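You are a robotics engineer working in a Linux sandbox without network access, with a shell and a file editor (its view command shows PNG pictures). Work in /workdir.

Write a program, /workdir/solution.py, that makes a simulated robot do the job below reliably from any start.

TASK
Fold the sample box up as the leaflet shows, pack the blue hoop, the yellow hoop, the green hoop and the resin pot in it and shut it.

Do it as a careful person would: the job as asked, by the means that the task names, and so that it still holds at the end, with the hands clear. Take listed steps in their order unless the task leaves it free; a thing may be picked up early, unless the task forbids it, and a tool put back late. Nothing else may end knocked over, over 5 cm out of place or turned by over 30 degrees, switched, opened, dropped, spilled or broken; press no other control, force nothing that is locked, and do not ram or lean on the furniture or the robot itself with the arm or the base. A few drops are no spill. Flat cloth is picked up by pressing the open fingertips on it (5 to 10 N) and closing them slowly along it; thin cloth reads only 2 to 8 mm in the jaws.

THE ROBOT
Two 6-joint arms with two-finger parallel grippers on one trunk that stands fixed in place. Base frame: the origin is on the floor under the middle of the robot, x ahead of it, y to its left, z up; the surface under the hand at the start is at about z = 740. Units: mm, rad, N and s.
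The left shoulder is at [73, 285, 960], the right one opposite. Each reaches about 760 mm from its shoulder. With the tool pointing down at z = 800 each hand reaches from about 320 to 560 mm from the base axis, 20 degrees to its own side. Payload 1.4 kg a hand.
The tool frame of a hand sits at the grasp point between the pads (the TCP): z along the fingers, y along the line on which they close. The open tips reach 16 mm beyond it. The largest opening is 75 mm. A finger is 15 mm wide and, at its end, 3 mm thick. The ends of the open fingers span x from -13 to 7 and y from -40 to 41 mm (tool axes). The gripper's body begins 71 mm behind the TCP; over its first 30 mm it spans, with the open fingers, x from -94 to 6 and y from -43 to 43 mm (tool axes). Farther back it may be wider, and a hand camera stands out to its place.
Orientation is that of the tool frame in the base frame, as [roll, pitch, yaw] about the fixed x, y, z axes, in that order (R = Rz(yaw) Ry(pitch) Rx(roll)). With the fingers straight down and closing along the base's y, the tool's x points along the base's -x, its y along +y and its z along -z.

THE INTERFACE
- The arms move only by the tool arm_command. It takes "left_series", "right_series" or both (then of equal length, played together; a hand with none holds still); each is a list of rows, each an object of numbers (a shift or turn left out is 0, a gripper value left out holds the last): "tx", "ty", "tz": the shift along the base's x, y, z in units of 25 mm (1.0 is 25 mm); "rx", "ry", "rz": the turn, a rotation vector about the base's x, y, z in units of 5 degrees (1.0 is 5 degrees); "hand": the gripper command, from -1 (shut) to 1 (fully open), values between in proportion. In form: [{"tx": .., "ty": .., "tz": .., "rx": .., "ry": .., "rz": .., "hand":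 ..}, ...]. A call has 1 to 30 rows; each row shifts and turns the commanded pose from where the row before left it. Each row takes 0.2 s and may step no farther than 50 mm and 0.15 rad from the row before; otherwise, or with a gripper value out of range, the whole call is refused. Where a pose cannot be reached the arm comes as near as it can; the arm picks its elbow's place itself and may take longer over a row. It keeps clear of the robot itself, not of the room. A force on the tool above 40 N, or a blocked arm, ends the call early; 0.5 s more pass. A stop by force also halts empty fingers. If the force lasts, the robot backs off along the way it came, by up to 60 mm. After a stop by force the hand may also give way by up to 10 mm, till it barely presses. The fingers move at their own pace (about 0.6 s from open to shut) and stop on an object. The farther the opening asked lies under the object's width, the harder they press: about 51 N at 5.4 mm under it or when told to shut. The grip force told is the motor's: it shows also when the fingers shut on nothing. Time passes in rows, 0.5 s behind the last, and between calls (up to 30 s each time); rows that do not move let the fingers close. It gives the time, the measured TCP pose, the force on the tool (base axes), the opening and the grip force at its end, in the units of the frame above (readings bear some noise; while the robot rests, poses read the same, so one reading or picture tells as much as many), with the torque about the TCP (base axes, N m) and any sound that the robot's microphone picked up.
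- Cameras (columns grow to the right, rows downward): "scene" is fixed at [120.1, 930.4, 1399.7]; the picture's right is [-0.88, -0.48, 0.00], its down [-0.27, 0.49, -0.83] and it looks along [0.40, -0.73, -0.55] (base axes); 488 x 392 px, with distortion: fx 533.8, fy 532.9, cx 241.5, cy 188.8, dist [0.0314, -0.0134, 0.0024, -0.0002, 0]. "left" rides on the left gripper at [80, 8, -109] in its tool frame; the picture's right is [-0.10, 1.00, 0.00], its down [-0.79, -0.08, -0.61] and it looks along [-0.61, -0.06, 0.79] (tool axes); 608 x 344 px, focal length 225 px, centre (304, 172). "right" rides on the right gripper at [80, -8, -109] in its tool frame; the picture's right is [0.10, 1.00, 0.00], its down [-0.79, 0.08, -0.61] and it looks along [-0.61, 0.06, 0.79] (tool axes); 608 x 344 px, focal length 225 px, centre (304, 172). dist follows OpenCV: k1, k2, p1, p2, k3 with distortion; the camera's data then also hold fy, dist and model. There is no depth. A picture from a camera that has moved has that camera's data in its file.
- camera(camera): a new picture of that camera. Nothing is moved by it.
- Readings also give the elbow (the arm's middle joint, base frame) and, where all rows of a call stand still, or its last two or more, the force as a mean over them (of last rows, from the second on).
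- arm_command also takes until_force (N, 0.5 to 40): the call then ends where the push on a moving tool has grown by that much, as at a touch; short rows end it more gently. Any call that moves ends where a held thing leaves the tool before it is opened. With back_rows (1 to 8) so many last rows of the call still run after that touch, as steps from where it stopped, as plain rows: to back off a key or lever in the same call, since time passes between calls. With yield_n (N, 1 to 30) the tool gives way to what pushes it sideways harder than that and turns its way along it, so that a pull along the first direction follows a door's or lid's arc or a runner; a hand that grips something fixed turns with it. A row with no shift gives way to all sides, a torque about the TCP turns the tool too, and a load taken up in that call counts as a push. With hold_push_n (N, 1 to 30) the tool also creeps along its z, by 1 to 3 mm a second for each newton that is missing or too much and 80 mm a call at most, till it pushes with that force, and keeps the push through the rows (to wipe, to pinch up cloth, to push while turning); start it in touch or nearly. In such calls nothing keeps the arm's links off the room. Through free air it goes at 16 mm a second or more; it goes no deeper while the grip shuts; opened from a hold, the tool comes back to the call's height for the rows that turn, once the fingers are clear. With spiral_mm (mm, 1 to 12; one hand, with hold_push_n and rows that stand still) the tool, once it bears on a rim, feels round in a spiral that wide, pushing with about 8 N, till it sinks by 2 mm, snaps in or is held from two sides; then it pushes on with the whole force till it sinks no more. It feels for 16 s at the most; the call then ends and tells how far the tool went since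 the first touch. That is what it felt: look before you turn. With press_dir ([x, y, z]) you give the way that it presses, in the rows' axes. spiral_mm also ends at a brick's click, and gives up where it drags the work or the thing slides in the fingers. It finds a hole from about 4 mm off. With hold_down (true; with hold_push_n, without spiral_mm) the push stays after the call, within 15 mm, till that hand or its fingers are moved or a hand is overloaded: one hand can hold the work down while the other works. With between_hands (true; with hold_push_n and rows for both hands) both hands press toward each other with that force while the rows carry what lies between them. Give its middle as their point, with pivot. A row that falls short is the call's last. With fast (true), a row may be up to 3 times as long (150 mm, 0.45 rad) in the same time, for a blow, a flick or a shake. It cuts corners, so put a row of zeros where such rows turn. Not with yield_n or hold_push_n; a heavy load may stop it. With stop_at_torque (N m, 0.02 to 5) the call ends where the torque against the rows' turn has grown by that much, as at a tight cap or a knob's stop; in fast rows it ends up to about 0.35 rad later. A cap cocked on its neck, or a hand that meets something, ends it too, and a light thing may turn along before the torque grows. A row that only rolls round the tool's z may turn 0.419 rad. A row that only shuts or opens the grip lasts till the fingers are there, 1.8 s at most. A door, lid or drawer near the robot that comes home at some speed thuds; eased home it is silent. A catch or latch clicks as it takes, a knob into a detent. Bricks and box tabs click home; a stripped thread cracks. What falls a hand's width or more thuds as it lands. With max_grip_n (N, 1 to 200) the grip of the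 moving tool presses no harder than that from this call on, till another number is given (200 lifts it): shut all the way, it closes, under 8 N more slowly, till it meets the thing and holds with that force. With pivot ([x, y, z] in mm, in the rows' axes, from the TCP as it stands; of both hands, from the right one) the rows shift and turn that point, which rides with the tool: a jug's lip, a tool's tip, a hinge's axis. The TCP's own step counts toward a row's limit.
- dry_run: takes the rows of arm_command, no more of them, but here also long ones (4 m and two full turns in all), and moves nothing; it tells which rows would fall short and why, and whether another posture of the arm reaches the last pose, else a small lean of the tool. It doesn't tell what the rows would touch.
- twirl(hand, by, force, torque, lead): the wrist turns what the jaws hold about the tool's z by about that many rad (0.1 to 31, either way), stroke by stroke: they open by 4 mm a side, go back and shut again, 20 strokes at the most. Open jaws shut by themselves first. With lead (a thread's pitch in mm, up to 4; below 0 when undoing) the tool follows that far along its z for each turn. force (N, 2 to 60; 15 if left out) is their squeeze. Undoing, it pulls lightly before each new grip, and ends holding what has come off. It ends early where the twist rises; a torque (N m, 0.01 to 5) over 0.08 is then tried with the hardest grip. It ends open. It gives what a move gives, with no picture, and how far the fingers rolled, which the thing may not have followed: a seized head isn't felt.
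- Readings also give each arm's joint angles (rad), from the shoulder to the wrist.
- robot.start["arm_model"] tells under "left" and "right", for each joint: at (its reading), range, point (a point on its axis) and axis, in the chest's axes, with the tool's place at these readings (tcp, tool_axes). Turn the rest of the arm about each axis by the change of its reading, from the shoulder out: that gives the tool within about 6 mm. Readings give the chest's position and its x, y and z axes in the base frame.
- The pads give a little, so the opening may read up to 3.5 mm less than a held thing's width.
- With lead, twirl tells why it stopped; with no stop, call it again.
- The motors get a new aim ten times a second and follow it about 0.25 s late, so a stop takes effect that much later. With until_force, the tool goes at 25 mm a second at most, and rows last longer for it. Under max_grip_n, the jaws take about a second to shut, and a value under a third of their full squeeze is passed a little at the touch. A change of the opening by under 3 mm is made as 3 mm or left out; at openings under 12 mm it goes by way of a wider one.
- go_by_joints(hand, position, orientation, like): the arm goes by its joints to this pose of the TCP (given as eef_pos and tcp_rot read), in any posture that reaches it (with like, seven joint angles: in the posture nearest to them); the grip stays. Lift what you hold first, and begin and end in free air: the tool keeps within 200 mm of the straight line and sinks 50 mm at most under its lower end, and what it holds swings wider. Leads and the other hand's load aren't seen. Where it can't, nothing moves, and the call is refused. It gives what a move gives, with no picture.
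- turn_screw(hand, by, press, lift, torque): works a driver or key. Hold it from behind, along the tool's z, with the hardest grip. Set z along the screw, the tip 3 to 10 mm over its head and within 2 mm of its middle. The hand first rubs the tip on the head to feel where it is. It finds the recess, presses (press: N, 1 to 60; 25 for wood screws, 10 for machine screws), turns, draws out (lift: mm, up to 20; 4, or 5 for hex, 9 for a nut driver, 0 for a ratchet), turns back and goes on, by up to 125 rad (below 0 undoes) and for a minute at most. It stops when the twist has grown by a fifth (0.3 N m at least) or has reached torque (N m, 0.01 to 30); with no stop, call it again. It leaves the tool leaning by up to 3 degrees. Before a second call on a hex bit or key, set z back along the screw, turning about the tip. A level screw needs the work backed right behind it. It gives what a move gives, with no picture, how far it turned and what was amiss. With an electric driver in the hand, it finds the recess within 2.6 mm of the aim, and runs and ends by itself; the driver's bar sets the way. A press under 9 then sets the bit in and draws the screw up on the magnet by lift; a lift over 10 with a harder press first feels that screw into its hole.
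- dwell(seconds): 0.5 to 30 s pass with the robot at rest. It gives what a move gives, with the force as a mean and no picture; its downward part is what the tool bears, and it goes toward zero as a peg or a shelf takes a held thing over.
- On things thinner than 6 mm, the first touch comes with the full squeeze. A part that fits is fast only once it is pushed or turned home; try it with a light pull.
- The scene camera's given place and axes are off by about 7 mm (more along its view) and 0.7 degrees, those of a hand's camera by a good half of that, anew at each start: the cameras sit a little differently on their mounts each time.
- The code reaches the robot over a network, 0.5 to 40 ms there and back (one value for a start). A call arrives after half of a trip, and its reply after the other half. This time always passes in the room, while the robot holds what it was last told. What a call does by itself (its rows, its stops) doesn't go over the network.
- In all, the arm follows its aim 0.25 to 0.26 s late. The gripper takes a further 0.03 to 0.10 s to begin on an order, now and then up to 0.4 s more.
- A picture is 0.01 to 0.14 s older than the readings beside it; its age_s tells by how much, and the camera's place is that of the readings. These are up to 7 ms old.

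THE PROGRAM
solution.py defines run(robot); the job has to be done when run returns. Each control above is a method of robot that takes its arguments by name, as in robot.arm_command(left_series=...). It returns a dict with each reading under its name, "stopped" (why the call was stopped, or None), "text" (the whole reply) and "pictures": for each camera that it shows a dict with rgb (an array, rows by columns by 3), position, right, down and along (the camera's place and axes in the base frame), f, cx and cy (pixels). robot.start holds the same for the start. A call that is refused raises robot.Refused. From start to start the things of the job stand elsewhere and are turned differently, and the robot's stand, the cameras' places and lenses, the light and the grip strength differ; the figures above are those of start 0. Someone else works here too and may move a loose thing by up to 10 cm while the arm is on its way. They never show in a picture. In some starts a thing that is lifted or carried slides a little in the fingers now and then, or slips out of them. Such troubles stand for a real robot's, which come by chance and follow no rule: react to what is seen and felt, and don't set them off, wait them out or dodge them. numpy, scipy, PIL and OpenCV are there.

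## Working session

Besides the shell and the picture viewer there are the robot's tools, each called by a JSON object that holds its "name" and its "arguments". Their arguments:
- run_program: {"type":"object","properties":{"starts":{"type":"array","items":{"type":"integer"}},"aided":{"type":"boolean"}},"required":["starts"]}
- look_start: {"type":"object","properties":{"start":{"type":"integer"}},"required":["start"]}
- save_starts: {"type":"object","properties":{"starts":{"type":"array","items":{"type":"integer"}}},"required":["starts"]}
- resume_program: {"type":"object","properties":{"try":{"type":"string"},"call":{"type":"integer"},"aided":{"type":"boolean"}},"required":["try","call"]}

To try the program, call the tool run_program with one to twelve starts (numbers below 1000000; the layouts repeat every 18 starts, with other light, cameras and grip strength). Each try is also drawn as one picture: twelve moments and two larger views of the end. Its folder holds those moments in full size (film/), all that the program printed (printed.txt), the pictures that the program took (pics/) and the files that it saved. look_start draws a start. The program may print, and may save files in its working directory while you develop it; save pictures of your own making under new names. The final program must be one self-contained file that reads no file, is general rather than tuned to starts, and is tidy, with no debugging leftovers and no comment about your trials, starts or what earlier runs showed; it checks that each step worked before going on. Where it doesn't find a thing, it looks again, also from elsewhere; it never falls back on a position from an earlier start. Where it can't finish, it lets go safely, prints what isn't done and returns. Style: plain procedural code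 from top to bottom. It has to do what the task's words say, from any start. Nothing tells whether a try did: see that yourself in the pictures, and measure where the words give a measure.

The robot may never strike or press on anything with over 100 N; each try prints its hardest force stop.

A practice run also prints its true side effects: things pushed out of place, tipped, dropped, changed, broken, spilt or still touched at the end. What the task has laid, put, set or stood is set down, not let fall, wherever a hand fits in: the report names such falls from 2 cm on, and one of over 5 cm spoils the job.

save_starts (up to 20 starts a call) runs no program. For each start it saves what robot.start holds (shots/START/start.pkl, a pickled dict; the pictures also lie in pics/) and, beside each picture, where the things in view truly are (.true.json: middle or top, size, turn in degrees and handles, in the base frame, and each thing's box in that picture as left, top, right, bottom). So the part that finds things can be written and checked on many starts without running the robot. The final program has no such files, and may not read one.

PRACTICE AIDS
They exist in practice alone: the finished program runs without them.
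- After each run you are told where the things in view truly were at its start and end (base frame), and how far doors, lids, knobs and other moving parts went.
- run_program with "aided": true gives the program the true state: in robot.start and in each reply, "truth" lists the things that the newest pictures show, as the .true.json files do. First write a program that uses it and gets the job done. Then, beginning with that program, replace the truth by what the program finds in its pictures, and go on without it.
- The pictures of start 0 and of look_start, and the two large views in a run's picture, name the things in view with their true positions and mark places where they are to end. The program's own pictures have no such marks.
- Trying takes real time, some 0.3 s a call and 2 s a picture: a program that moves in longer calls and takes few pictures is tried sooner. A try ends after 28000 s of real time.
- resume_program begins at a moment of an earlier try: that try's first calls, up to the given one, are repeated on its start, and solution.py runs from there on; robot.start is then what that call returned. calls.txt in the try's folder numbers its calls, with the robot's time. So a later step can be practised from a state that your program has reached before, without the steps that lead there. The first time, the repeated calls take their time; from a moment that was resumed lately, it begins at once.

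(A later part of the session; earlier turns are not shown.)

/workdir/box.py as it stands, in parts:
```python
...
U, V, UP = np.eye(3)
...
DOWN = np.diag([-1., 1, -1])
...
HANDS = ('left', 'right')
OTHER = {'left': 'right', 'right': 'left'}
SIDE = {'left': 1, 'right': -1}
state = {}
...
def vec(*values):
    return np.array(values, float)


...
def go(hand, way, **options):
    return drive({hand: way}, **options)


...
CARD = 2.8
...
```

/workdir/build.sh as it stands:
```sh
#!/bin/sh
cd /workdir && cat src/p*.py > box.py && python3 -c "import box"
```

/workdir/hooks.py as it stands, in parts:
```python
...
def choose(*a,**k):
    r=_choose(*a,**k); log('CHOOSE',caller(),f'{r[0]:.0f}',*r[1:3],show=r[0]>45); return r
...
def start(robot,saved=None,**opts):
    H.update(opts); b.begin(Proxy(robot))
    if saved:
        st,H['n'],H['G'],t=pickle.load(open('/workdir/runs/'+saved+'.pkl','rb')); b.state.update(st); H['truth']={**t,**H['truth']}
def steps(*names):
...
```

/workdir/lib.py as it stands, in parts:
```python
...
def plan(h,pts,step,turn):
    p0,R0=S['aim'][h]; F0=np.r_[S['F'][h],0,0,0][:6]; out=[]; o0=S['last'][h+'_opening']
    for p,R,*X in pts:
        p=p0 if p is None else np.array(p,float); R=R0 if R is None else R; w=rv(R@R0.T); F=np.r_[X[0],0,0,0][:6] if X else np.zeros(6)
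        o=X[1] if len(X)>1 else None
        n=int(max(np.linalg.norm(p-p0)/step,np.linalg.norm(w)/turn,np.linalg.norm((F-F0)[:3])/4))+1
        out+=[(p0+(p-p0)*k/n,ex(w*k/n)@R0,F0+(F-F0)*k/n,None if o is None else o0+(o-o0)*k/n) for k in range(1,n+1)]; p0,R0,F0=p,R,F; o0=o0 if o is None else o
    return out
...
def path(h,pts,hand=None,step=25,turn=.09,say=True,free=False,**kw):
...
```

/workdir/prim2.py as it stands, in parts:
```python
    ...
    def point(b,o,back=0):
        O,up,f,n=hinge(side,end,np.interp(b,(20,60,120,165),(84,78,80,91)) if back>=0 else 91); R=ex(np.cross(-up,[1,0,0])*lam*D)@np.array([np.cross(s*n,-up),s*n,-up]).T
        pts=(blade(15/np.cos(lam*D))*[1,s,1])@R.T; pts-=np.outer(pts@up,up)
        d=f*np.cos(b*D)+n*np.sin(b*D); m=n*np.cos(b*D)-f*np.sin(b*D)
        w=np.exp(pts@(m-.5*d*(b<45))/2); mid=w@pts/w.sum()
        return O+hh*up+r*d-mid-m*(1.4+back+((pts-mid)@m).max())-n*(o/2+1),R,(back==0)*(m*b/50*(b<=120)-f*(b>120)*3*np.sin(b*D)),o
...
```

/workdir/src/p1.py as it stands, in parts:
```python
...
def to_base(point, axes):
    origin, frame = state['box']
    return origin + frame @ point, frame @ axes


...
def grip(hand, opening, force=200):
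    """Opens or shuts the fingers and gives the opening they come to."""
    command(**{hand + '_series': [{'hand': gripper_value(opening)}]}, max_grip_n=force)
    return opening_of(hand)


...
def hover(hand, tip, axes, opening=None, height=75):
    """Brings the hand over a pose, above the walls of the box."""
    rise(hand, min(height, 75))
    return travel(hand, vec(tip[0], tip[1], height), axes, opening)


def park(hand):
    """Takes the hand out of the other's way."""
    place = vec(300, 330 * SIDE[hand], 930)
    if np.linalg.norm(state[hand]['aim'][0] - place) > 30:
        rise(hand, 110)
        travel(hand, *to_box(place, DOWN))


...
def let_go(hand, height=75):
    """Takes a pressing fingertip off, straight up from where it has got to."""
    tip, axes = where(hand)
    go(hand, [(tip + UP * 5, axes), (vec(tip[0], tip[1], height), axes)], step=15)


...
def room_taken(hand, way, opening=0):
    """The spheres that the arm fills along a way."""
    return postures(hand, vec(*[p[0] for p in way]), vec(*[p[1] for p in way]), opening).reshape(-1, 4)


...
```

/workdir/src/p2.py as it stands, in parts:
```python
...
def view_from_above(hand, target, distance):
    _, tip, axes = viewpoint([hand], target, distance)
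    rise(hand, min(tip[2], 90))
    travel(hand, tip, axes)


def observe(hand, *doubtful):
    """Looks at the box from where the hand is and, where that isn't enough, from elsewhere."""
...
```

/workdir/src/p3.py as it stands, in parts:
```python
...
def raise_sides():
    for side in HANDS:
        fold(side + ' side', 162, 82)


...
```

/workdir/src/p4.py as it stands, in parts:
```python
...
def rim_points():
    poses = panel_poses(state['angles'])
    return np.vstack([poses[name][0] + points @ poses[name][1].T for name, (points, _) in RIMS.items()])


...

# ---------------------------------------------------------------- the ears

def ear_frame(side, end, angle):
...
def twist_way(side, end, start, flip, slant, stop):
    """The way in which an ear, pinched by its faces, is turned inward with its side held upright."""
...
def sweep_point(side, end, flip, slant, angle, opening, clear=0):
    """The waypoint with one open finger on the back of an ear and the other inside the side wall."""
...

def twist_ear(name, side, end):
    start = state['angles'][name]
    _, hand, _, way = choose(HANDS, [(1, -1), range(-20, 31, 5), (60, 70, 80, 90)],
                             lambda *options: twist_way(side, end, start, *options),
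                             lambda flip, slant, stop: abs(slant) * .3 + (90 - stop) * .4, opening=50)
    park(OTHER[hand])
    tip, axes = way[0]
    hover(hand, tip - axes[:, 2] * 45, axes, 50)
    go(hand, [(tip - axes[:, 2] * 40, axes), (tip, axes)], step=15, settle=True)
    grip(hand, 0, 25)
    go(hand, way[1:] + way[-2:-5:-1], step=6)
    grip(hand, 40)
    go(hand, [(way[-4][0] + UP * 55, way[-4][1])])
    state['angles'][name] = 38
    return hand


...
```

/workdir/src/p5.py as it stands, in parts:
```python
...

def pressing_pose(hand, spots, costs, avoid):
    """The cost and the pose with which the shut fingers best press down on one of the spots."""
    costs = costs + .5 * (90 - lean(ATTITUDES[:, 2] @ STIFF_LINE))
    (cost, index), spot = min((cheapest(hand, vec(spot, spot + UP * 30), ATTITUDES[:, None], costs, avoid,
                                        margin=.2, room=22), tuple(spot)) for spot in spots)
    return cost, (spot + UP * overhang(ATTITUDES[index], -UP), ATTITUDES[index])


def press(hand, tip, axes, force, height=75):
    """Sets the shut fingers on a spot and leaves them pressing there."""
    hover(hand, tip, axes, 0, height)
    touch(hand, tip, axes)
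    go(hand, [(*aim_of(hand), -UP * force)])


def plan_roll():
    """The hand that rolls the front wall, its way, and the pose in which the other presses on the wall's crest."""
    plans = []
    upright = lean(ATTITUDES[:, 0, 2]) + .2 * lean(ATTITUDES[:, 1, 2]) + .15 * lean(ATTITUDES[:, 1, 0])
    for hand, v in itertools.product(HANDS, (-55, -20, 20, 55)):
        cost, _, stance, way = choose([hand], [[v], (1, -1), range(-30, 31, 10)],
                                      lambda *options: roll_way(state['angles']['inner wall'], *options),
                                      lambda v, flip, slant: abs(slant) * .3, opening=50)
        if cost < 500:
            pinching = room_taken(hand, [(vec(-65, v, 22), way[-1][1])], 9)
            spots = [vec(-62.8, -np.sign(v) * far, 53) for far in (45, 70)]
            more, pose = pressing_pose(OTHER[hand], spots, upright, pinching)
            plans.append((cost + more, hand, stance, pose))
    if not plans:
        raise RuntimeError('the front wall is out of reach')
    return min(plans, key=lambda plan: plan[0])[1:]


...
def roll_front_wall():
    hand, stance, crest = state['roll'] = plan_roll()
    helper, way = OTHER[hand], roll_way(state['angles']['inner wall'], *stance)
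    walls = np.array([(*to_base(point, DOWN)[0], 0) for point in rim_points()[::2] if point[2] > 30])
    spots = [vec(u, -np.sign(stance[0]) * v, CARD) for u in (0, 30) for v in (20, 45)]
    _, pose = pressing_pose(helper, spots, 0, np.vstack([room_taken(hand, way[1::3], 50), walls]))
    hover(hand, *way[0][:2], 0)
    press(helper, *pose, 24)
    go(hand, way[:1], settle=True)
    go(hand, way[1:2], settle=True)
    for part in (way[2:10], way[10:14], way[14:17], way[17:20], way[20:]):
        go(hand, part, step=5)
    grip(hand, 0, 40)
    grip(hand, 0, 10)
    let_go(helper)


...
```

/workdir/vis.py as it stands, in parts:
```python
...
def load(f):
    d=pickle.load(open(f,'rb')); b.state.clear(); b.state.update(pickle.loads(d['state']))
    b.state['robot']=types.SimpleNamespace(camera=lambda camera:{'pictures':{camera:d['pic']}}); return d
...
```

```bash
cd /workdir
python - <<'E'
import re
p=open('src/p4.py').read()
i=p.index('def twist_ear(')
p=p[:i]+'''def plan_ear(name, side, end):
    """The hand that folds an ear, its way and its stance for that, and the pose in which the other holds the box."""
    def trial(*stance):
        way = [sweep_point(side, end, *stance, angle, 56) for angle in (0, 90, 160)]
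        return way + [(way[0][0] + UP * 45, way[0][1])]

    plans = []
    for hand in HANDS:
        twisting, _, _, twist = choose([hand], [(1, -1), range(-20, 31, 5), (60, 70, 80, 90)],
                                       lambda *options: twist_way(side, end, state['angles'][name], *options),
                                       lambda flip, slant, stop: abs(slant) * .3 + (90 - stop) * .4, opening=50)
        sweeping, _, stance, sweep = choose([hand], [(1, -1), range(-10, 36, 5)], trial,
                                            lambda flip, slant: abs(slant - (24 if end < 0 else 10)) * .5, opening=56)
        if twisting + sweeping < 500:
            spots = [vec(-end * 35, -side * v, CARD) for v in (25, 50)]
            holding, hold = holding_pose(OTHER[hand], spots, room_taken(hand, twist[::4] + sweep, 56))
            plans.append((twisting + sweeping + holding, hand, twist, stance, hold))
    if not plans:
        raise RuntimeError(f'the {name} is out of reach')
    return min(plans, key=lambda plan: plan[0])[1:]


def twist_ear(hand, way):
    tip, axes = way[0]
    hover(hand, tip - axes[:, 2] * 45, axes, 50)
    go(hand, [(tip - axes[:, 2] * 40, axes), (tip, axes)], step=15, settle=True)
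    grip(hand, 0, 25)
    go(hand, way[1:] + way[-2:-5:-1], step=6)
    grip(hand, 40)
    go(hand, [(way[-4][0] + UP * 55, way[-4][1])])


def sweep_ear(hand, *stance):
    tip, axes = sweep_point(*stance, 0, 56, 3)[:2]
    hover(hand, tip - axes[:, 2] * 40, axes, 56)
    go(hand, [(tip - axes[:, 2] * 35, axes), (tip, axes)], step=15, settle=True)
    go(hand, [sweep_point(*stance, angle, 56) for angle in range(15, 106, 15)], step=6)
    go(hand, [sweep_point(*stance, *step) for step in ((120, 45), (135, 36), (150, 27), (165, 17), (172, 12))], step=4)
    way = [sweep_point(*stance, *step, -.1) for step in ((150, 25), (135, 33), (120, 39), (100, 44), (70, 44))]
    go(hand, way, step=6)
    go(hand, [(way[-1][0] + UP * 45, axes)], step=15)


def fold_ears():
    for (side, sign), (end, way) in itertools.product(SIDE.items(), (('back', 1), ('front', -1))):
        name = f'{side} {end} ear'
        for _ in range(4):
            hand, twist, stance, hold = plan_ear(name, sign, way)
            park(hand)
            press(OTHER[hand], *hold, 22)
            if state['angles'][name] < 20:
                twist_ear(hand, twist)
            sweep_ear(hand, sign, way, *stance)
            state['angles'][name] = 86
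            let_go(OTHER[hand])
            park(OTHER[hand])
            view_from_above(hand, vec(way * 30, 0, 0), 310)
            observe(hand, name)
            if state['angles'][name] > 72:
                break
        else:
            raise RuntimeError(f'the {name} does not stay folded')
'''
q=open('src/p5.py').read()
a=q.index('def pressing_pose('); b_=q.index('def plan_roll(')
blk=q[a:b_]; q=q[:a]+q[b_:]
blk=blk.replace('''def press(hand''','''def holding_pose(hand, spots, avoid):
    """The same for holding the box by its floor, clear of what stands up round it."""
    walls = [(*to_base(point, DOWN)[0], 0) for point in rim_points()[::2] if point[2] > 30]
    return pressing_pose(hand, spots, 0, np.vstack([avoid, *walls]))


def press(hand''')
q=q.replace("""    walls = np.array([(*to_base(point, DOWN)[0], 0) for point in rim_points()[::2] if point[2] > 30])
""","").replace("pressing_pose(helper, spots, 0, np.vstack([room_taken(hand, way[1::3], 50), walls]))","holding_pose(helper, spots, room_taken(hand, way[1::3], 50))")
p=p.replace('''# ---------------------------------------------------------------- the ears
''','''# ---------------------------------------------------------------- holding

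'''+blk+'''# ---------------------------------------------------------------- the ears
''')
open('src/p4.py','w').write(p); open('src/p5.py','w').write(q)
r=open('src/p3.py').read().replace("162, 82)","162, 77)"); open('src/p3.py','w').write(r)
E
./build.sh
cat > solution.py <<'E'
import sys; sys.path.insert(0,'/workdir')
from hooks import *
def run(robot):
    start(robot,saved=which(robot,'067','bring_front_within_reach'),cheat=True)
    steps('fold_ears','lift_inner_wall','roll_front_wall','lock_front_wall')
E
cat >> hooks.py <<'E'
def which(robot,run,step):
    """the checkpoint of this run (any start) whose clock fits best"""
    import glob,os
    c=[]
    for f in glob.glob(f'/workdir/runs/{run}*/{step}.pkl'):
        st=pickle.load(open(f,'rb'))[0]
        c.append((sum(np.linalg.norm(st[h]['command'][0]-robot.start[h+'_eef_pos']) for h in b.HANDS),f[len('/workdir/runs/'):-4]))
    print('resume',min(c)); return min(c)[1]
E
```

```text
(no output)
```

{"name": "resume_program", "arguments": {"try": "067_start0", "call": 173, "aided": true}}

```text
start 0: the program ran to its end; ended at 623 s after 142 calls; force stops 1, the hardest at 42 N; side effects: sample box front is still touched; sample box roll is still touched; sample box inner is still touched; sample box left side is still touched; picture: runs/068_start0/film.png
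truly, at the start (base frame, mm): sample box middle [375.0, 17.0, 741.0], turned -80.0 degrees; blue hoop middle [428.0, -212.0, 758.0], turned 169.0 degrees; sample box inside top [377.0, 17.0, 743.0], turned -80.0 degrees; yellow hoop middle [350.0, -197.0, 758.0], turned 169.0 degrees; green hoop middle [413.0, -295.0, 758.0], turned 169.0 degrees; resin pot middle [334.0, -280.0, 759.0], turned 169.0 degrees; sample box front wall middle [283.0, 1.0, 741.0], turned to -0.0 degrees (shut 90.0, open 0.0); sample box wall top middle [256.0, -3.0, 741.0], turned to -0.0 degrees (shut 90.0, open 0.0); sample box inner wall middle [230.0, -8.0, 741.0], turned to -0.0 degrees (shut 90.0, open 0.0); sample box left front ear middle [263.0, 110.0, 741.0], turned to -0.0 degrees (shut 90.0, open 0.0); sample box right front ear middle [300.0, -108.0, 741.0], turned to -0.0 degrees (shut 90.0, open 0.0); sample board middle [381.0, -246.0, 744.0], turned 169.0 degrees; sample box left side middle [357.0, 126.0, 741.0], turned to 0.0 degrees (shut 90.0, open 0.0); sample box right side middle [394.0, -92.0, 741.0], turned to 0.0 degrees (shut 90.0, open 0.0); sample box back wall middle [467.0, 33.0, 741.0], turned to -0.0 degrees (shut 90.0, open 0.0); sample box left back ear middle [448.0, 141.0, 741.0], turned to 0.0 degrees (shut 90.0, open 0.0)
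truly, at the end (base frame, mm): sample box middle [400.0, 70.0, 742.0], turned -109.0 degrees; blue hoop middle [428.0, -216.0, 758.0], turned 171.0 degrees; sample box inside top [401.0, 69.0, 743.0], turned -109.0 degrees; yellow hoop middle [349.0, -202.0, 758.0], turned 171.0 degrees; green hoop middle [414.0, -298.0, 758.0], turned 171.0 degrees; resin pot middle [335.0, -285.0, 759.0], turned 171.0 degrees; sample box left front ear middle [356.0, 146.0, 768.0], turned to 89.7 degrees (shut 90.0, open 0.0); sample box right front ear middle [319.0, 34.0, 768.0], turned to 89.7 degrees (shut 90.0, open 0.0); sample box wall top middle [335.0, 91.0, 793.0], turned to 18.8 degrees (shut 90.0, open 0.0); sample box inner wall middle [350.0, 86.0, 777.0], turned to 123.4 degrees (shut 90.0, open 0.0); sample box front wall middle [334.0, 91.0, 766.0], turned to 89.9 degrees (shut 90.0, open 0.0); sample box left side middle [428.0, 153.0, 766.0], turned to 85.8 degrees (shut 90.0, open 0.0); sample box right side middle [372.0, -14.0, 766.0], turned to 85.8 degrees (shut 90.0, open 0.0); sample box left back ear middle [484.0, 106.0, 768.0], turned to 84.2 degrees (shut 90.0, open 0.0); sample box right back ear middle [443.0, -10.0, 768.0], turned to 88.7 degrees (shut 90.0, open 0.0); sample box back wall middle [488.0, 40.0, 742.0], turned to -0.2 degrees (shut 90.0, open 0.0)
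truly, parts that move: sample box front wall turns from 90 (shut) to 0 (open) degrees: -0 at the start, -0.1 to 90.5 on the way, 89.9 at the end; sample box wall top turns from 90 (shut) to 0 (open) degrees: -0 at the start, -0 to 18.8 on the way, 18.8 at the end; sample box inner wall turns from 90 (shut) to 0 (open) degrees: -0 at the start, -0 to 127.4 on the way, 123.4 at the end; sample box left front ear turns from 90 (shut) to 0 (open) degrees: -0 at the start, -17.3 to 169 on the way, 89.7 at the end; sample box right front ear turns from 90 (shut) to 0 (open) degrees: -0 at the start, -24.7 to 170.1 on the way, 89.7 at the end; sample box left side turns from 90 (shut) to 0 (open) degrees: 0 at the start, 0 to 144.7 on the way, 85.8 at the end; sample box right side turns from 90 (shut) to 0 (open) degrees: 0 at the start, 0 to 145.6 on the way, 85.8 at the end; sample box back wall turns from 90 (shut) to 0 (open) degrees: -0 at the start, -0.2 to 0.1 on the way, -0.2 at the end
resume (np.float64(5.5583374809380945), '067_start0/bring_front_within_reach')
CHOOSE plan_ear:1067<fold_ears:1106 1075 right (-1, 0, 90)
CHOOSE plan_ear:1070<fold_ears:1106 1075 right (1, 10)
! 182 326s twist_ear:1086<fold_ears:1110 left hand out of reach, approached as far as the arm can: row 24 (row 24: the arm would meet the other arm; short by 3.0 mm and 0.07 rad) 
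CHOOSE plan_ear:1067<fold_ears:1106 1075 right (-1, 0, 90)
CHOOSE plan_ear:1070<fold_ears:1106 1076 right (1, 25)
! 252 506s twist_ear:1088<fold_ears:1110 right hand out of reach, approached as far as the arm can: row 3 (row 3: the arm would meet the other arm; short by 16.0 mm and 0.0 rad) 
SAVED fold_ears call 263 01:34 533s [414.1  68.9 -20. ] lbe=84 lfe=88 ls=81 rbe=89 rfe=90 rs=83
SAVED lift_inner_wall call 291 01:35 577s [414.3  68.6 -19.4] iw=29 lbe=84 lfe=88 ls=81 rbe=89 rfe=90 rs=83
CHOOSE plan_roll:1162<roll_front_wall:1180 144 right (-55, -1, 0)
CHOOSE plan_roll:1162<roll_front_wall:1180 90 right (-20, -1, 0)
CHOOSE plan_roll:1162<roll_front_wall:1180 49 right (20, -1, 10)
! 302 603s roll_front_wall:1189<run:5 stopped in row 4 (left hand): the force on the tool passed its limit at 42 N (the readings
SAVED roll_front_wall call 306 01:36 612s [414.3  68.6 -19.4] fw=90 iw=127 lbe=84 lfe=90 ls=86 rbe=89 rfe=90 rs=86 wt=18
SAVED lock_front_wall call 315 01:36 623s [414.3  68.6 -19.4] fw=90 iw=123 lbe=84 lfe=90 ls=86 rbe=89 rfe=90 rs=86 wt=19
```

```bash
cd /workdir; cat > lg.sh <<'E'
#!/bin/bash
# lg.sh RUN from to
awk -v a=$2 -v b=$3 '{n=$1+0; if(n>0)c=n; if(c>=a&&c<=b)print}' $(ls -d /workdir/runs/$1* | head -1)/log.txt | sed -E 's/<[a-z_]+:[0-9]+//; s/ (l|r)(b|f)e=(8[0-9]|9[0-3])//g; s/ +/ /g; s/\[ /[/g; s/\. / /g; s/\.\]/]/g' | cut -c1-${4:-200}
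E
chmod +x lg.sh; ./lg.sh 068 174 200; echo; ./lg.sh 068 240 315
```

```text
174 303s travel:294 L 15 [-195.9 211.2 190 ] e [1.7 0 -0.4] F [1 1 0] o35.6 g0 | lbe=-4 lfe=-4 ls=80 rbe=-10 rfe=-10 rs=82 
175 308s travel:294 R 24 [-35 -50 75] e [1 0.7 0 ] F [-1 -2 0] o0.0 g37 | lbe=-4 lfe=-4 ls=80 rbe=-10 rfe=-10 rs=82 
176 310s touch:319 R 5 [-35 -50 11.9] e [-1.4 0 -0 ] F [-0 -0 0] o0.0 g36 | lbe=-4 lfe=-4 ls=80 rbe=-10 rfe=-10 rs=82 
177 312s touch:320 R 5 [-35 -50 -2.1] e [-1.3 1.7 5 ] F [1 2 3] o0.0 g36 | lbe=-4 lfe=-4 ls=80 rbe=-10 rfe=-10 rs=82 
178 313s press:1022 R 6 [-35 -50 2.9] e [-3.3 -3.4 -7.9] F [0 -0 29] o0.0 g37 | lbe=-4 lfe=-4 ls=80 rbe=-10 rfe=-10 rs=82 
179 316s travel:294 L 10 [91.7 88.5 75 ] e [0.1 -1.1 0.6] F [-2 -0 -0] o49.6 g0 | lbe=-4 lfe=-4 ls=80 rbe=-10 rfe=-10 rs=82 
180 317s twist_ear:1084 L 4 [103.3 88.9 23.4] e [-0.8 -0.8 0.6] F [-3 -0 0] o49.6 g0 | lbe=-4 lfe=-4 ls=80 rbe=-10 rfe=-10 rs=82 
181 320s grip:206 L 1 [103.3 88.9 23.4] e [2.5 0.6 -1.7] F [-4 1 -0] o2.4 g26 | lbe=-4 lfe=-4 ls=90 rbe=-10 rfe=-10 rs=82 
182 326s twist_ear:1086 L 30 [80.6 54.4 26.9] e [-14.4 -8.7 -0.4] F [-2 -0 -1] o2.4 g26 | lfe=-4 ls=84 rbe=-10 rfe=-10 rs=82 left hand out of reach, approached as far as the arm can: row 24 (row 24: t
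183 327s grip:206 L 1 [66.2 45.7 26.5] e [-1.3 0.7 -0.7] F [-1 0 -0] o40.4 g0 | lbe=67 lfe=-4 ls=83 rbe=-10 rfe=-10 rs=82 
184 328s twist_ear:1088 L 6 [87.3 58.1 81.5] e [-0 2.7 0.4] F [-1 -1 -1] o40.4 g0 | lbe=40 lfe=-4 ls=75 rbe=-10 rfe=-10 rs=82 
185 331s travel:294 L 9 [100.7 131 75 ] e [1 3.9 1.4] F [-0 0 -0] o56.4 g0 | lbe=40 lfe=-4 ls=75 rbe=-10 rfe=-10 rs=82 
186 332s sweep_ear:1094 L 4 [111 126.9 27.3] e [-1.7 0.2 0.5] F [-4 0 0] o56.4 g0 | lbe=40 lfe=-4 ls=75 rbe=-10 rfe=-10 rs=82 
187 336s sweep_ear:1095 L 15 [65.5 84.4 32.3] e [-4.8 1.1 -2.8] F [3 -1 0] o56.4 g0 | lbe=106 lfe=-4 ls=76 rbe=-10 rfe=-10 rs=82 
188 338s sweep_ear:1096 L 11 [30.7 84.5 31.4] e [4.3 -0.1 -0.9] F [4 -1 -1] o12.0 g2 | lbe=165 lfe=-4 ls=88 rbe=-10 rfe=-10 rs=82 
189 341s sweep_ear:1098 L 13 [88.3 76.4 31.2] e [-0.2 0.6 0.1] F [-3 1 -0] o42.4 g0 | lfe=-4 ls=80 rbe=-10 rfe=-10 rs=82 
190 343s sweep_ear:1099 L 4 [88.3 76.4 76.2] e [0.4 -1.5 -1.8] F [1 -0 -1] o42.4 g0 | lfe=-4 ls=80 rbe=-10 rfe=-10 rs=82 
191 346s let_go:327 R 12 [-37.8 -53.5 75 ] e [0.9 -0 -1.4] F [-0 0 -1] o0.0 g36 | lfe=-4 ls=80 rbe=-10 rfe=-10 rs=82 
192 347s rise:300 R 2 [-37.8 -53.5 110 ] e [1.3 0.5 -2 ] F [-0 1 -0] o0.0 g36 | lfe=-4 ls=80 rbe=-10 rfe=-10 rs=82 
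193 352s travel:294 R 24 [18.3 -413.1 190 ] e [4.8 -1.6 -0.7] F [2 0 0] o0.0 g36 | lfe=-4 ls=80 rbe=-10 rfe=-10 rs=82 
194 356s travel:294 L 15 [26.9 24.9 165.6] e [-1.7 -0.7 -1.6] F [3 1 0] o42.4 g0 | lfe=-4 ls=80 rbe=-10 rfe=-10 rs=82 
195 LOOK l observe:778 True 278 0.97 [415.7 66.5 -18.7] err [0.8 -0.7 0.5] lfe=0/-4/84
CHOOSE plan_ear:1067 0 left (-1, 0, 90)
CHOOSE plan_ear:1070 0 left (-1, 25)
CHOOSE plan_ear:1067 1075 right (-1, 0, 90)
CHOOSE plan_ear:1070 1076 right (1, 25)
196 360s travel:294 L 15 [-194 212.6 190 ] e [2.6 -0.6 0.5] F [0 1 -0] o42.4 g0 | lfe=-4 ls=80 rbe=-10 rfe=-10 rs=82 
197 362s travel:294 R 12 [35 -25 75] e [-2.7 -0.4 -0.1] F [-2 -2 0] o0.0 g36 | lfe=-4 ls=80 rbe=-10 rfe=-10 rs=82 
198 364s touch:319 R 5 [35 -25 11.8] e [-0.6 -0.4 -0.2] F [0 -1 1] o0.0 g36 | lfe=-4 ls=80 rbe=-10 rfe=-10 rs=82 
199 366s touch:320 R 5 [35 -25 -2.2] e [1 1.8 4.4] F [-1 0 5] o0.0 g36 | lfe=-4 ls=80 rbe=-10 rfe=-10 rs=82 
200 367s press:1022 R 6 [35 -25 2.2] e [-1.9 -3.4 -8.9] F [-1 -2 28] o0.0 g37 | lfe=-4 ls=80 rbe=-10 rfe=-10 rs=82 

240 LOOK r observe:778 True 230 1.00 [417 67.1 -19.3] err [1.1 0 -0.1]/89
CHOOSE plan_ear:1067 0 left (-1, 0, 90)
CHOOSE plan_ear:1070 10 left (1, 5)
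CHOOSE plan_ear:1067 2 right (1, -5, 90)
CHOOSE plan_ear:1070 10 right (1, 5)
241 478s travel:294 R 19 [20.7 -413.5 190 ] e [-2.4 1.7 0.7] F [1 1 0] o42.8 g0 | ls=81 rfe=-10 rs=83 
242 481s travel:294 L 15 [35 50 75] e [2.2 0.2 0.2] F [-3 -1 -1] o0.0 g38 | ls=81 rfe=-10 rs=83 
243 482s touch:319 L 5 [35 50 12.3] e [0.1 -1.5 -0.1] F [1 1 1] o0.0 g38 | ls=81 rfe=-10 rs=83 
244 484s touch:320 L 5 [35 50 -1.7] e [0.8 -1.2 5.1] F [-3 -1 -0] o0.0 g38 | ls=81 rfe=-10 rs=83 
245 486s press:1022 L 6 [35 50 3.4] e [-4 -0.3 -6.9] F [0 1 29] o0.0 g38 | ls=81 rfe=-10 rs=83 
246 492s travel:294 R 27 [-100.6 -92.6 75 ] e [2.5 2.7 -0.7] F [0 -2 -0] o49.8 g0 | ls=81 rfe=-10 rs=83 
247 493s twist_ear:1084 R 4 [-96.8 -91.9 23.4] e [0.8 -1.2 -1.3] F [-0 1 1] o49.8 g0 | ls=81 rfe=-10 rs=83 
248 496s grip:206 R 1 [-96.8 -91.9 23.4] e [2.2 1.2 -2.1] F [-1 1 0] o2.4 g27 | ls=81 rfe=-10 rs=90 
249 503s twist_ear:1086 R 30 [-79 -60.4 26.3] e [-1.7 -0.6 -1.8] F [-1 3 -2] o2.4 g27 | ls=81 rfe=65 rs=84 
250 504s twist_ear:1086 R 3 [-84.9 -63.9 25.9] e [-1.2 -0 -1.3] F [0 1 -3] o2.4 g26 | ls=81 rfe=53 rs=83 
251 505s grip:206 R 1 [-84.9 -63.9 25.9] e [0.4 2.6 -0 ] F [-0 0 1] o40.4 g0 | ls=81 rfe=42 rs=83 
252 506s twist_ear:1088 R 3 [-84.9 -63.9 80.9] e [0.5 0.4 -15.7] F [1 1 -0] o40.4 g0 | ls=81 rfe=42 rs=83 right hand out of reach, approached as far as the arm can: row 3 (row 3: the arm would meet th
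253 511s travel:294 R 20 [-124.4 -131 75 ] e [-0.6 0 3.1] F [0 2 0] o56.4 g0 | ls=81 rfe=42 rs=83 
254 512s sweep_ear:1094 R 4 [-120.9 -126.8 27.3] e [-1.2 -1 1.1] F [-0 -0 0] o56.4 g0 | ls=81 rfe=42 rs=83 
255 516s sweep_ear:1095 R 15 [-75.1 -84.6 32.3] e [3 -1.2 0.2] F [-2 -2 2] o56.4 g0 | ls=81 rfe=112 rs=86 
256 519s sweep_ear:1096 R 12 [-37.2 -84.1 31.4] e [1.3 -2 0.7] F [-0 1 -0] o12.0 g0 | ls=81 rfe=170 rs=86 
257 522s sweep_ear:1098 R 14 [-97.8 -76.4 31.2] e [11.5 7.9 -0.2] F [2 3 2] o42.6 g2 | ls=81 rfe=97 rs=86 
258 524s sweep_ear:1099 R 4 [-97.8 -76.4 76.2] e [1.3 0.6 -0.6] F [1 2 -1] o42.4 g0 | ls=81 rs=83 
259 526s let_go:327 L 11 [30.7 49.4 75 ] e [0.3 -1.8 -0.8] F [1 0 -0] o0.0 g38 | ls=81 rs=83 
260 527s rise:300 L 2 [30.7 49.4 110 ] e [0.2 -2.2 -2.1] F [-0 1 -1] o0.0 g38 | ls=81 rs=83 
261 531s travel:294 L 15 [-197.3 209.5 190 ] e [2.8 2.7 -1.4] F [1 0 -0] o0.0 g37 | ls=81 rs=83 
262 533s travel:294 R 9 [-12.6 -17.6 165.7] e [2.9 -0.6 0.2] F [-2 -3 0] o42.4 g0 | ls=81 rs=83 
263 LOOK r observe:778 True 226 1.00 [414.1 68.9 -20 ] err [-0.8 0.8 0.2]/90
SAVED fold_ears call 263 01:34 533s [414.1 68.9 -20 ] ls=81 rs=83
CHOOSE fold:904 2 right (1, 20, 0)
264 538s travel:294 R 22 [-91 3.8 150 ] e [0.5 0 -1.6] F [1 4 0] o75.0 g0 | ls=81 rs=83 
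265 LOOK r observe:778 True 152 1.00 [415.2 70 -20.1] err [0.3 1.9 0.1] iw=-0/-0/90
266 540s travel:294 R 5 [-153 -15.1 54.4] e [-1 -3.3 0.8] F [-0 2 -1] o60.0 g0 | ls=81 rs=83 
267 541s touch:319 R 4 [-150.6 3.8 10.8] e [1.2 2.7 1.7] F [-1 -3 1] o60.0 g0 | ls=81 rs=83 
268 543s touch:320 R 5 [-150.6 3.8 -3.2] e [0.8 1.8 7.7] F [0 -1 3] o60.0 g0 | ls=81 rs=83 
269 544s compass_pass:876 R 4 [-150.6 3.8 4.5] e [-1.4 -0.2 -3.6] F [-0 -3 21] o59.8 g0 | ls=81 rs=83 
270 546s compass_pass:878 R 1 [-147.1 3.8 4.7] e [-2.3 -0.1 -3.9] F [-1 -3 20] o51.6 g5 | ls=81 rs=83 
271 546s grip:206 R 1 [-147.1 3.8 4.7] e [-2.7 0.1 -3.9] F [-5 -3 19] o48.6 g11 | ls=81 rs=83 
272 548s compass_pass:886 R 6 [-145 3.8 7 ] e [-5 -1.9 -5.9] F [-3 -2 26] o48.4 g10 | iw=5 ls=81 rs=83 
273 550s compass_pass:886 R 5 [-142.8 3.8 14.6] e [-3.7 -0.4 -5.4] F [-1 -1 22] o48.0 g8 | iw=14 ls=81 rs=83 wt=10 
274 552s compass_pass:886 R 5 [-138.7 3.8 21.1] e [-4.3 0.3 -5.5] F [-3 1 19] o44.8 g6 | iw=36 ls=83 rs=83 wt=7 
275 554s compass_pass:891 R 8 [-142.4 3.8 12.8] e [-6.6 1.2 -2.5] F [0 1 13] o44.8 g6 | iw=22 ls=81 rs=83 
276 556s compass_pass:894 R 8 [-133 -13.3 59.1] e [-0.9 1.8 -1.4] F [1 2 -1] o53.6 g0 | iw=15 ls=81 rs=83 
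277 557s travel:294 R 4 [-91 3.8 150 ] e [0.3 1.9 -1.4] F [-1 0 -1] o75.0 g0 | iw=15 ls=81 rs=83 
278 LOOK r observe:778 True 151 1.00 [414.3 69.5 -20.3] err [1.5 0.4 -0.1] iw=14/15/90
279 559s travel:294 R 5 [-142.8 -15.1 54.1] e [-1.7 -4 -0.1] F [-1 2 -1] o75.0 g0 | iw=15 ls=81 rs=83 
280 560s touch:319 R 4 [-140.4 3.8 10.5] e [0.9 2.8 0.8] F [-1 -2 1] o75.0 g0 | iw=15 ls=81 rs=83 
281 562s touch:320 R 5 [-140.4 3.8 -3.5] e [1 2.2 8 ] F [0 -2 0] o75.0 g0 | iw=15 ls=81 rs=83 
282 563s compass_pass:876 R 4 [-140.4 3.8 4.5] e [-2 0.4 -3.9] F [2 -4 21] o74.8 g0 | iw=15 ls=81 rs=83 
283 564s compass_pass:878 R 1 [-137.4 3.8 4.6] e [-3.6 0.7 -3.9] F [-2 -2 21] o66.8 g8 | iw=15 ls=81 rs=83 
284 565s grip:206 R 1 [-137.4 3.8 4.6] e [-3.7 0.7 -3.8] F [-1 -1 20] o66.8 g7 | iw=15 ls=81 rs=83 
285 568s compass_pass:886 R 7 [-135.7 3.8 8.5] e [-5.5 -0.7 -5.3] F [-2 -2 25] o64.8 g13 | iw=22 ls=81 rs=83 wt=2 
286 570s compass_pass:886 R 5 [-130.9 3.8 17.5] e [-5.2 0.5 -5.4] F [1 -1 22] o60.0 g9 | iw=38 ls=81 rs=83 wt=12 
287 571s compass_pass:886 R 5 [-123.4 3.8 23.5] e [-5.9 1.1 -6 ] F [-3 -0 18] o51.0 g3 | iw=65 lfe=105 ls=87 rs=83 wt=9 
288 574s compass_pass:891 R 9 [-131.3 3.8 13.7] e [-8.9 1 -2.1] F [-2 1 13] o59.6 g7 | iw=29 ls=81 rs=83 
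289 576s compass_pass:894 R 8 [-123.9 -13.3 60.3] e [-0.8 0.6 -2.1] F [1 3 -1] o67.6 g0 | iw=29 ls=81 rs=83 
290 577s travel:294 R 4 [-91 3.8 150 ] e [1.9 7 1 ] F [0 0 0] o74.6 g0 | iw=29 ls=81 rs=83 
291 LOOK r observe:778 True 151 1.00 [414.3 68.6 -19.4] err [0.4 -0.5 -0.2] iw=29/29/90
SAVED lift_inner_wall call 291 01:35 577s [414.3 68.6 -19.4] iw=29 ls=81 rs=83
CHOOSE plan_roll:1162 35 left (-55, -1, -30)
CHOOSE plan_roll:1162 9 left (-20, -1, -30)
CHOOSE plan_roll:1162 6 left (20, -1, -20)
CHOOSE plan_roll:1162 6 left (55, -1, -20)
CHOOSE plan_roll:1162 144 right (-55, -1, 0)
CHOOSE plan_roll:1162 90 right (-20, -1, 0)
CHOOSE plan_roll:1162 49 right (20, -1, 10)
CHOOSE plan_roll:1162 27 right (55, -1, 20)
292 583s travel:294 L 12 [-184.3 55.3 75 ] e [-3.7 -2 -0.3] F [0 1 0] o0.0 g37 | iw=29 ls=81 rs=83 
293 585s travel:294 R 8 [0 -45 75] e [-1.8 -3 -1.2] F [-0 0 0] o0.0 g40 | iw=29 ls=81 rs=83 
294 587s touch:319 R 5 [0 -45 11.8] e [0.2 -1.5 -0.3] F [1 0 -0] o0.0 g39 | iw=29 ls=81 rs=83 
295 589s touch:320 R 5 [0 -45 -2.2] e [0.5 0.9 4.9] F [-1 -2 0] o0.0 g39 | iw=29 ls=81 rs=83 
296 591s press:1022 R 7 [0 -45 2.7] e [-2.7 -5.7 -10.5] F [-0 -2 29] o0.0 g39 | iw=29 ls=81 rs=83 
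297 592s roll_front_wall:1186 L 2 [-184.3 55.3 28 ] e [-6.1 -4.1 -1.8] F [0 1 -0] o0.0 g38 | iw=29 ls=81 rs=83 
298 592s roll_front_wall:1187 L 1 [-178.6 50.2 15.1] e [3.6 3.7 -1.2] F [-1 1 1] o0.0 g38 | iw=29 ls=81 rs=83 
299 596s roll_front_wall:1189 L 16 [-137.3 51.6 44 ] e [0.1 1.4 0.5] F [-4 0 0] o0.0 g38 | fw=9 iw=61 ls=81 rs=83 wt=11 
300 599s roll_front_wall:1189 L 10 [-112.5 55 71.8] e [1.6 0.7 1.1] F [-3 -1 2] o55.2 g0 | fw=59 iw=62 ls=81 rs=83 wt=9 
301 602s roll_front_wall:1189 L 14 [-56.8 55 61.6] e [-22.5 -0.9 11.2] F [-10 10 26] o54.2 g0 | fw=81 iw=65 ls=81 rs=83 wt=9 
302 603s roll_front_wall:1189 L 6 [-55.6 55 37.6] e [-19 -0.3 28.5] F [0 1 2] o54.0 g0 | fw=80 iw=84 ls=80 rs=83 wt=10 stopped in row 4 (left hand): the force on the tool passed its limit at 42 N (the
303 607s roll_front_wall:1189 L 12 [-64.3 55 19.9] e [-2.5 -4.7 13.4] F [-1 8 23] o21.6 g24 | fw=90 iw=127 ls=86 rs=86 wt=14 
304 608s grip:206 L 1 [-64.3 55 19.9] e [-2.4 -4.6 13.7] F [-2 6 23] o19.8 g33 | fw=90 iw=127 ls=86 rs=86 wt=17 
305 609s grip:206 L 1 [-64.3 55 19.9] e [-2.1 -4.7 13.9] F [-3 7 24] o19.8 g12 | fw=90 iw=127 ls=86 rs=86 wt=18 
306 612s let_go:327 R 12 [0.2 -45.2 75 ] e [7.6 13.5 15.2] F [-0 -0 -1] o0.0 g39 | fw=90 iw=127 ls=86 rs=86 wt=18 
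SAVED roll_front_wall call 306 01:36 612s [414.3 68.6 -19.4] fw=90 iw=127 ls=86 rs=86 wt=18
307 614s travel:294 R 7 [-62.8 -70 75 ] e [5.4 12.3 15.6] F [1 3 -1] o0.0 g40 | fw=90 iw=127 ls=86 rs=86 wt=18 
308 615s touch:319 R 1 [-62.8 -70 61 ] e [0.1 3.3 5.6] F [-1 0 0] o0.0 g39 | fw=90 iw=127 ls=86 rs=86 wt=18 
309 616s touch:320 R 5 [-62.8 -70 47 ] e [0.5 5.4 8 ] F [-1 -0 0] o0.0 g39 | fw=90 iw=127 ls=86 rs=86 wt=18 
310 618s press:1022 R 5 [-62.8 -70 55 ] e [-0.2 4 -3.7] F [2 -0 24] o0.0 g39 | fw=90 iw=127 ls=86 rs=86 wt=18 
311 619s lock_front_wall:1200 R 3 [-62.8 -70 55 ] e [-1.4 1.3 -7.8] F [2 0 29] o0.0 g39 | fw=90 iw=127 ls=86 rs=86 wt=18 
312 620s grip:206 L 1 [-64.3 55 19.9] e [-1.2 -5.9 16.1] F [-2 1 2] o22.8 g6 | fw=90 iw=123 ls=86 rs=86 wt=18 
313 621s lock_front_wall:1204 R 1 [-62.8 -70 55 ] e [-2.6 0.7 -9.6] F [2 -1 31] o0.0 g40 | fw=90 iw=123 ls=86 rs=86 wt=19 
314 622s lock_front_wall:1204 R 1 [-62.8 -70 55 ] e [-2.4 0.5 -10.3] F [1 -3 35] o0.0 g40 | fw=90 iw=123 ls=86 rs=86 wt=19 
315 623s lock_front_wall:1204 R 1 [-62.8 -70 55 ] e [-2.1 0.1 -10.6] F [2 0 38] o0.0 g40 | fw=90 iw=123 ls=86 rs=86 wt=19 
SAVED lock_front_wall call 315 01:36 623s [414.3 68.6 -19.4] fw=90 iw=123 ls=86 rs=86 wt=19
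```

```bash
cd /workdir; ls runs/068_start0/film runs/068_start0; cat sheet.py; cat > snap.py <<'E'
import sys; sys.path.insert(0,'/workdir')
def run(robot):
    for c in ('scene','left','right'): robot.camera(camera=c)
    print(robot.start['text'][:1500])
E
cp solution.py sol_keep.py; cp snap.py solution.py
```

```text
runs/068_start0:
box_used.py
calls.txt
film
film.png
fold_ears.pkl
lift_inner_wall.pkl
lock_front_wall.pkl
log.txt
look195.pkl
look218.pkl
look240.pkl
look263.pkl
look265.pkl
look278.pkl
look291.pkl
pics
printed.txt
roll_front_wall.pkl
solution.py

runs/068_start0/film:
00_0s.png
01_27s.png
02_53s.png
03_97s.png
04_124s.png
05_157s.png
06_198s.png
07_248s.png
08_312s.png
09_427s.png
10_531s.png
11_623s.png
import sys,glob,cv2,numpy as np
d=sorted(glob.glob(f'/workdir/runs/{sys.argv[1]}*'))[0]; cols=int(sys.argv[2]); ims=[]
for n in sys.argv[3:]:
    f=sorted(glob.glob(f'{d}/pics/*{n}*.png'))[0]; im=cv2.imread(f)
    im=cv2.resize(im[60:258,138:488],(608,344),interpolation=cv2.INTER_CUBIC) if 'scene' in f else im[::-1,::-1]
    im=(255*(im/255)**.75).astype('u1'); cv2.putText(im,f.split('/')[-1][:-4],(5,20),0,.7,(0,0,255),2); ims.append(im)
while len(ims)%cols: ims.append(ims[0]*0)
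cv2.imwrite('/workdir/v/a.png',np.vstack([np.hstack(ims[r:r+cols]) for r in range(0,len(ims),cols)]))
```

{"name": "resume_program", "arguments": {"try": "068_start0", "call": 301, "aided": true}}

```text
start 0: the simulator could not run this start; take another
```

```bash
cd /workdir; ls runs | tail -4; head -3 runs/068_start0/calls.txt | cut -c1-150; tail -18 runs/068_start0/calls.txt | cut -c1-150; df -h /workdir /tmp | tail -2; free -m
```

```text
067_start0
067_start16
067_start3
068_start0
1 2.1 s arm_command
2 6.1 s arm_command
3 6.1 s camera
298 592.4 s arm_command
299 596.1 s arm_command
300 598.8 s arm_command
301 602.2 s arm_command
302 603.4 s arm_command
303 606.9 s arm_command
304 608.1 s arm_command
305 609.4 s arm_command
306 612.3 s arm_command
307 614.2 s arm_command
308 614.9 s arm_command
309 616.5 s arm_command
310 618.1 s arm_command
311 619.2 s arm_command
312 620.5 s arm_command
313 621.3 s arm_command
314 622.0 s arm_command
315 622.7 s arm_command
/dev/vda        252G  2.0G   80G   3% /
/dev/vda        252G  2.0G   80G   3% /
               total        used        free      shared  buff/cache   available
Mem:            3984         225        3845          13          74        3758
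Swap:              0           0           0
```

{"name": "resume_program", "arguments": {"try": "068_start0", "call": 301, "aided": true}}

```text
start 0: the program ran to its end; ended at 602 s after 3 calls; force stops 0; side effects: sample box is still touched; sample box inner is still touched; picture: runs/070_start0/film.png
truly, at the start (base frame, mm): sample box middle [375.0, 17.0, 741.0], turned -80.0 degrees; blue hoop middle [428.0, -212.0, 758.0], turned 169.0 degrees; sample box inside top [377.0, 17.0, 743.0], turned -80.0 degrees; yellow hoop middle [350.0, -197.0, 758.0], turned 169.0 degrees; green hoop middle [413.0, -295.0, 758.0], turned 169.0 degrees; resin pot middle [334.0, -280.0, 759.0], turned 169.0 degrees; sample box front wall middle [283.0, 1.0, 741.0], turned to -0.0 degrees (shut 90.0, open 0.0); sample box wall top middle [256.0, -3.0, 741.0], turned to -0.0 degrees (shut 90.0, open 0.0); sample box inner wall middle [230.0, -8.0, 741.0], turned to -0.0 degrees (shut 90.0, open 0.0); sample box left front ear middle [263.0, 110.0, 741.0], turned to -0.0 degrees (shut 90.0, open 0.0); sample box right front ear middle [300.0, -108.0, 741.0], turned to -0.0 degrees (shut 90.0, open 0.0); sample board middle [381.0, -246.0, 744.0], turned 169.0 degrees; sample box left side middle [357.0, 126.0, 741.0], turned to 0.0 degrees (shut 90.0, open 0.0); sample box right side middle [394.0, -92.0, 741.0], turned to 0.0 degrees (shut 90.0, open 0.0); sample box back wall middle [467.0, 33.0, 741.0], turned to -0.0 degrees (shut 90.0, open 0.0); sample box left back ear middle [448.0, 141.0, 741.0], turned to 0.0 degrees (shut 90.0, open 0.0)
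truly, at the end (base frame, mm): sample box middle [400.0, 69.0, 741.0], turned -109.0 degrees; blue hoop middle [428.0, -216.0, 758.0], turned 171.0 degrees; sample box inside top [402.0, 69.0, 743.0], turned -109.0 degrees; yellow hoop middle [349.0, -202.0, 758.0], turned 171.0 degrees; green hoop middle [414.0, -298.0, 758.0], turned 171.0 degrees; resin pot middle [335.0, -285.0, 759.0], turned 171.0 degrees; sample box right side middle [371.0, -15.0, 765.0], turned to 82.8 degrees (shut 90.0, open 0.0); sample box left front ear middle [358.0, 150.0, 770.0], turned to 87.7 degrees (shut 90.0, open 0.0); sample box right back ear middle [442.0, -12.0, 769.0], turned to 88.7 degrees (shut 90.0, open 0.0); sample box right front ear middle [318.0, 34.0, 769.0], turned to 89.9 degrees (shut 90.0, open 0.0); sample box inner wall middle [349.0, 87.0, 806.0], turned to 64.6 degrees (shut 90.0, open 0.0); sample box wall top middle [328.0, 94.0, 793.0], turned to 9.1 degrees (shut 90.0, open 0.0); sample box front wall middle [332.0, 93.0, 765.0], turned to 81.4 degrees (shut 90.0, open 0.0); sample box left side middle [430.0, 155.0, 765.0], turned to 80.6 degrees (shut 90.0, open 0.0); sample box back wall middle [488.0, 38.0, 741.0], turned to 0.0 degrees (shut 90.0, open 0.0); sample box left back ear middle [486.0, 107.0, 770.0], turned to 84.3 degrees (shut 90.0, open 0.0)
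truly, parts that move: sample box front wall turns from 90 (shut) to 0 (open) degrees: -0 at the start, -0.1 to 81.4 on the way, 81.4 at the end; sample box wall top turns from 90 (shut) to 0 (open) degrees: -0 at the start, -0 to 11.8 on the way, 9.1 at the end; sample box inner wall turns from 90 (shut) to 0 (open) degrees: -0 at the start, -0 to 64.6 on the way, 64.6 at the end; sample box left front ear turns from 90 (shut) to 0 (open) degrees: -0 at the start, -17.3 to 169 on the way, 87.7 at the end; sample box right front ear turns from 90 (shut) to 0 (open) degrees: -0 at the start, -24.7 to 170.1 on the way, 89.9 at the end; sample box left side turns from 90 (shut) to 0 (open) degrees: 0 at the start, 0 to 144.7 on the way, 80.6 at the end; sample box right side turns from 90 (shut) to 0 (open) degrees: 0 at the start, 0 to 145.6 on the way, 82.8 at the end; sample box back wall turns from 90 (shut) to 0 (open) degrees: -0 at the start, -0 to 0.1 on the way, 0 at the end
clock: 602.2
left_eef_pos: [350.7, 152.3, 825.9]
left_tcp_rot: [3.0, -0.356, -1.873]
left_wrist_force: [-6.6, 13.7, 26.0]
left_torque: [0.05, -0.68, 0.31]
left_opening: 54.2
left_grip_force: 0.1
left_joint angles: [0.175, 0.548, 0.0, 1.89, 0.899, 1.241, 1.386]
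left_elbow: [214.9, 272.8, 1185.2]
right_eef_pos: [383.6, 17.4, 750.0]
right_tcp_rot: [-3.101, 0.211, -2.789]
right_wrist_force: [-1.1, -1.2, 28.6]
right_torque: [0.04, 0.1, -0.05]
right_opening: 0.0
right_grip_force: 38.9
right_joint angles: [0.782, 0.925, 0.0, 1.401, 0.639, 1.695, 0.422]
right_elbow: [223.8, -136.8, 1118.9]
left joints allow a turn about the tool's z of: [1.396, -0.349]
chest position: [-0.5, 0.1, 959.9]
chest axes: [[1.0, 0.0, 0.0009], [0.0, 1.0, -0.0001], [-0.0009, 0.0001, 1.0]]
```

```bash
cd /workdir; ls runs/070_start0/pics | tail -4; python sheet.py 070 2 $(ls runs/070_start0/pics/*.png | tail -3 | xargs -n1 basename | sed 's/.png//')
```

```text
350_left.json
350_left.png
351_right.json
351_right.png
```

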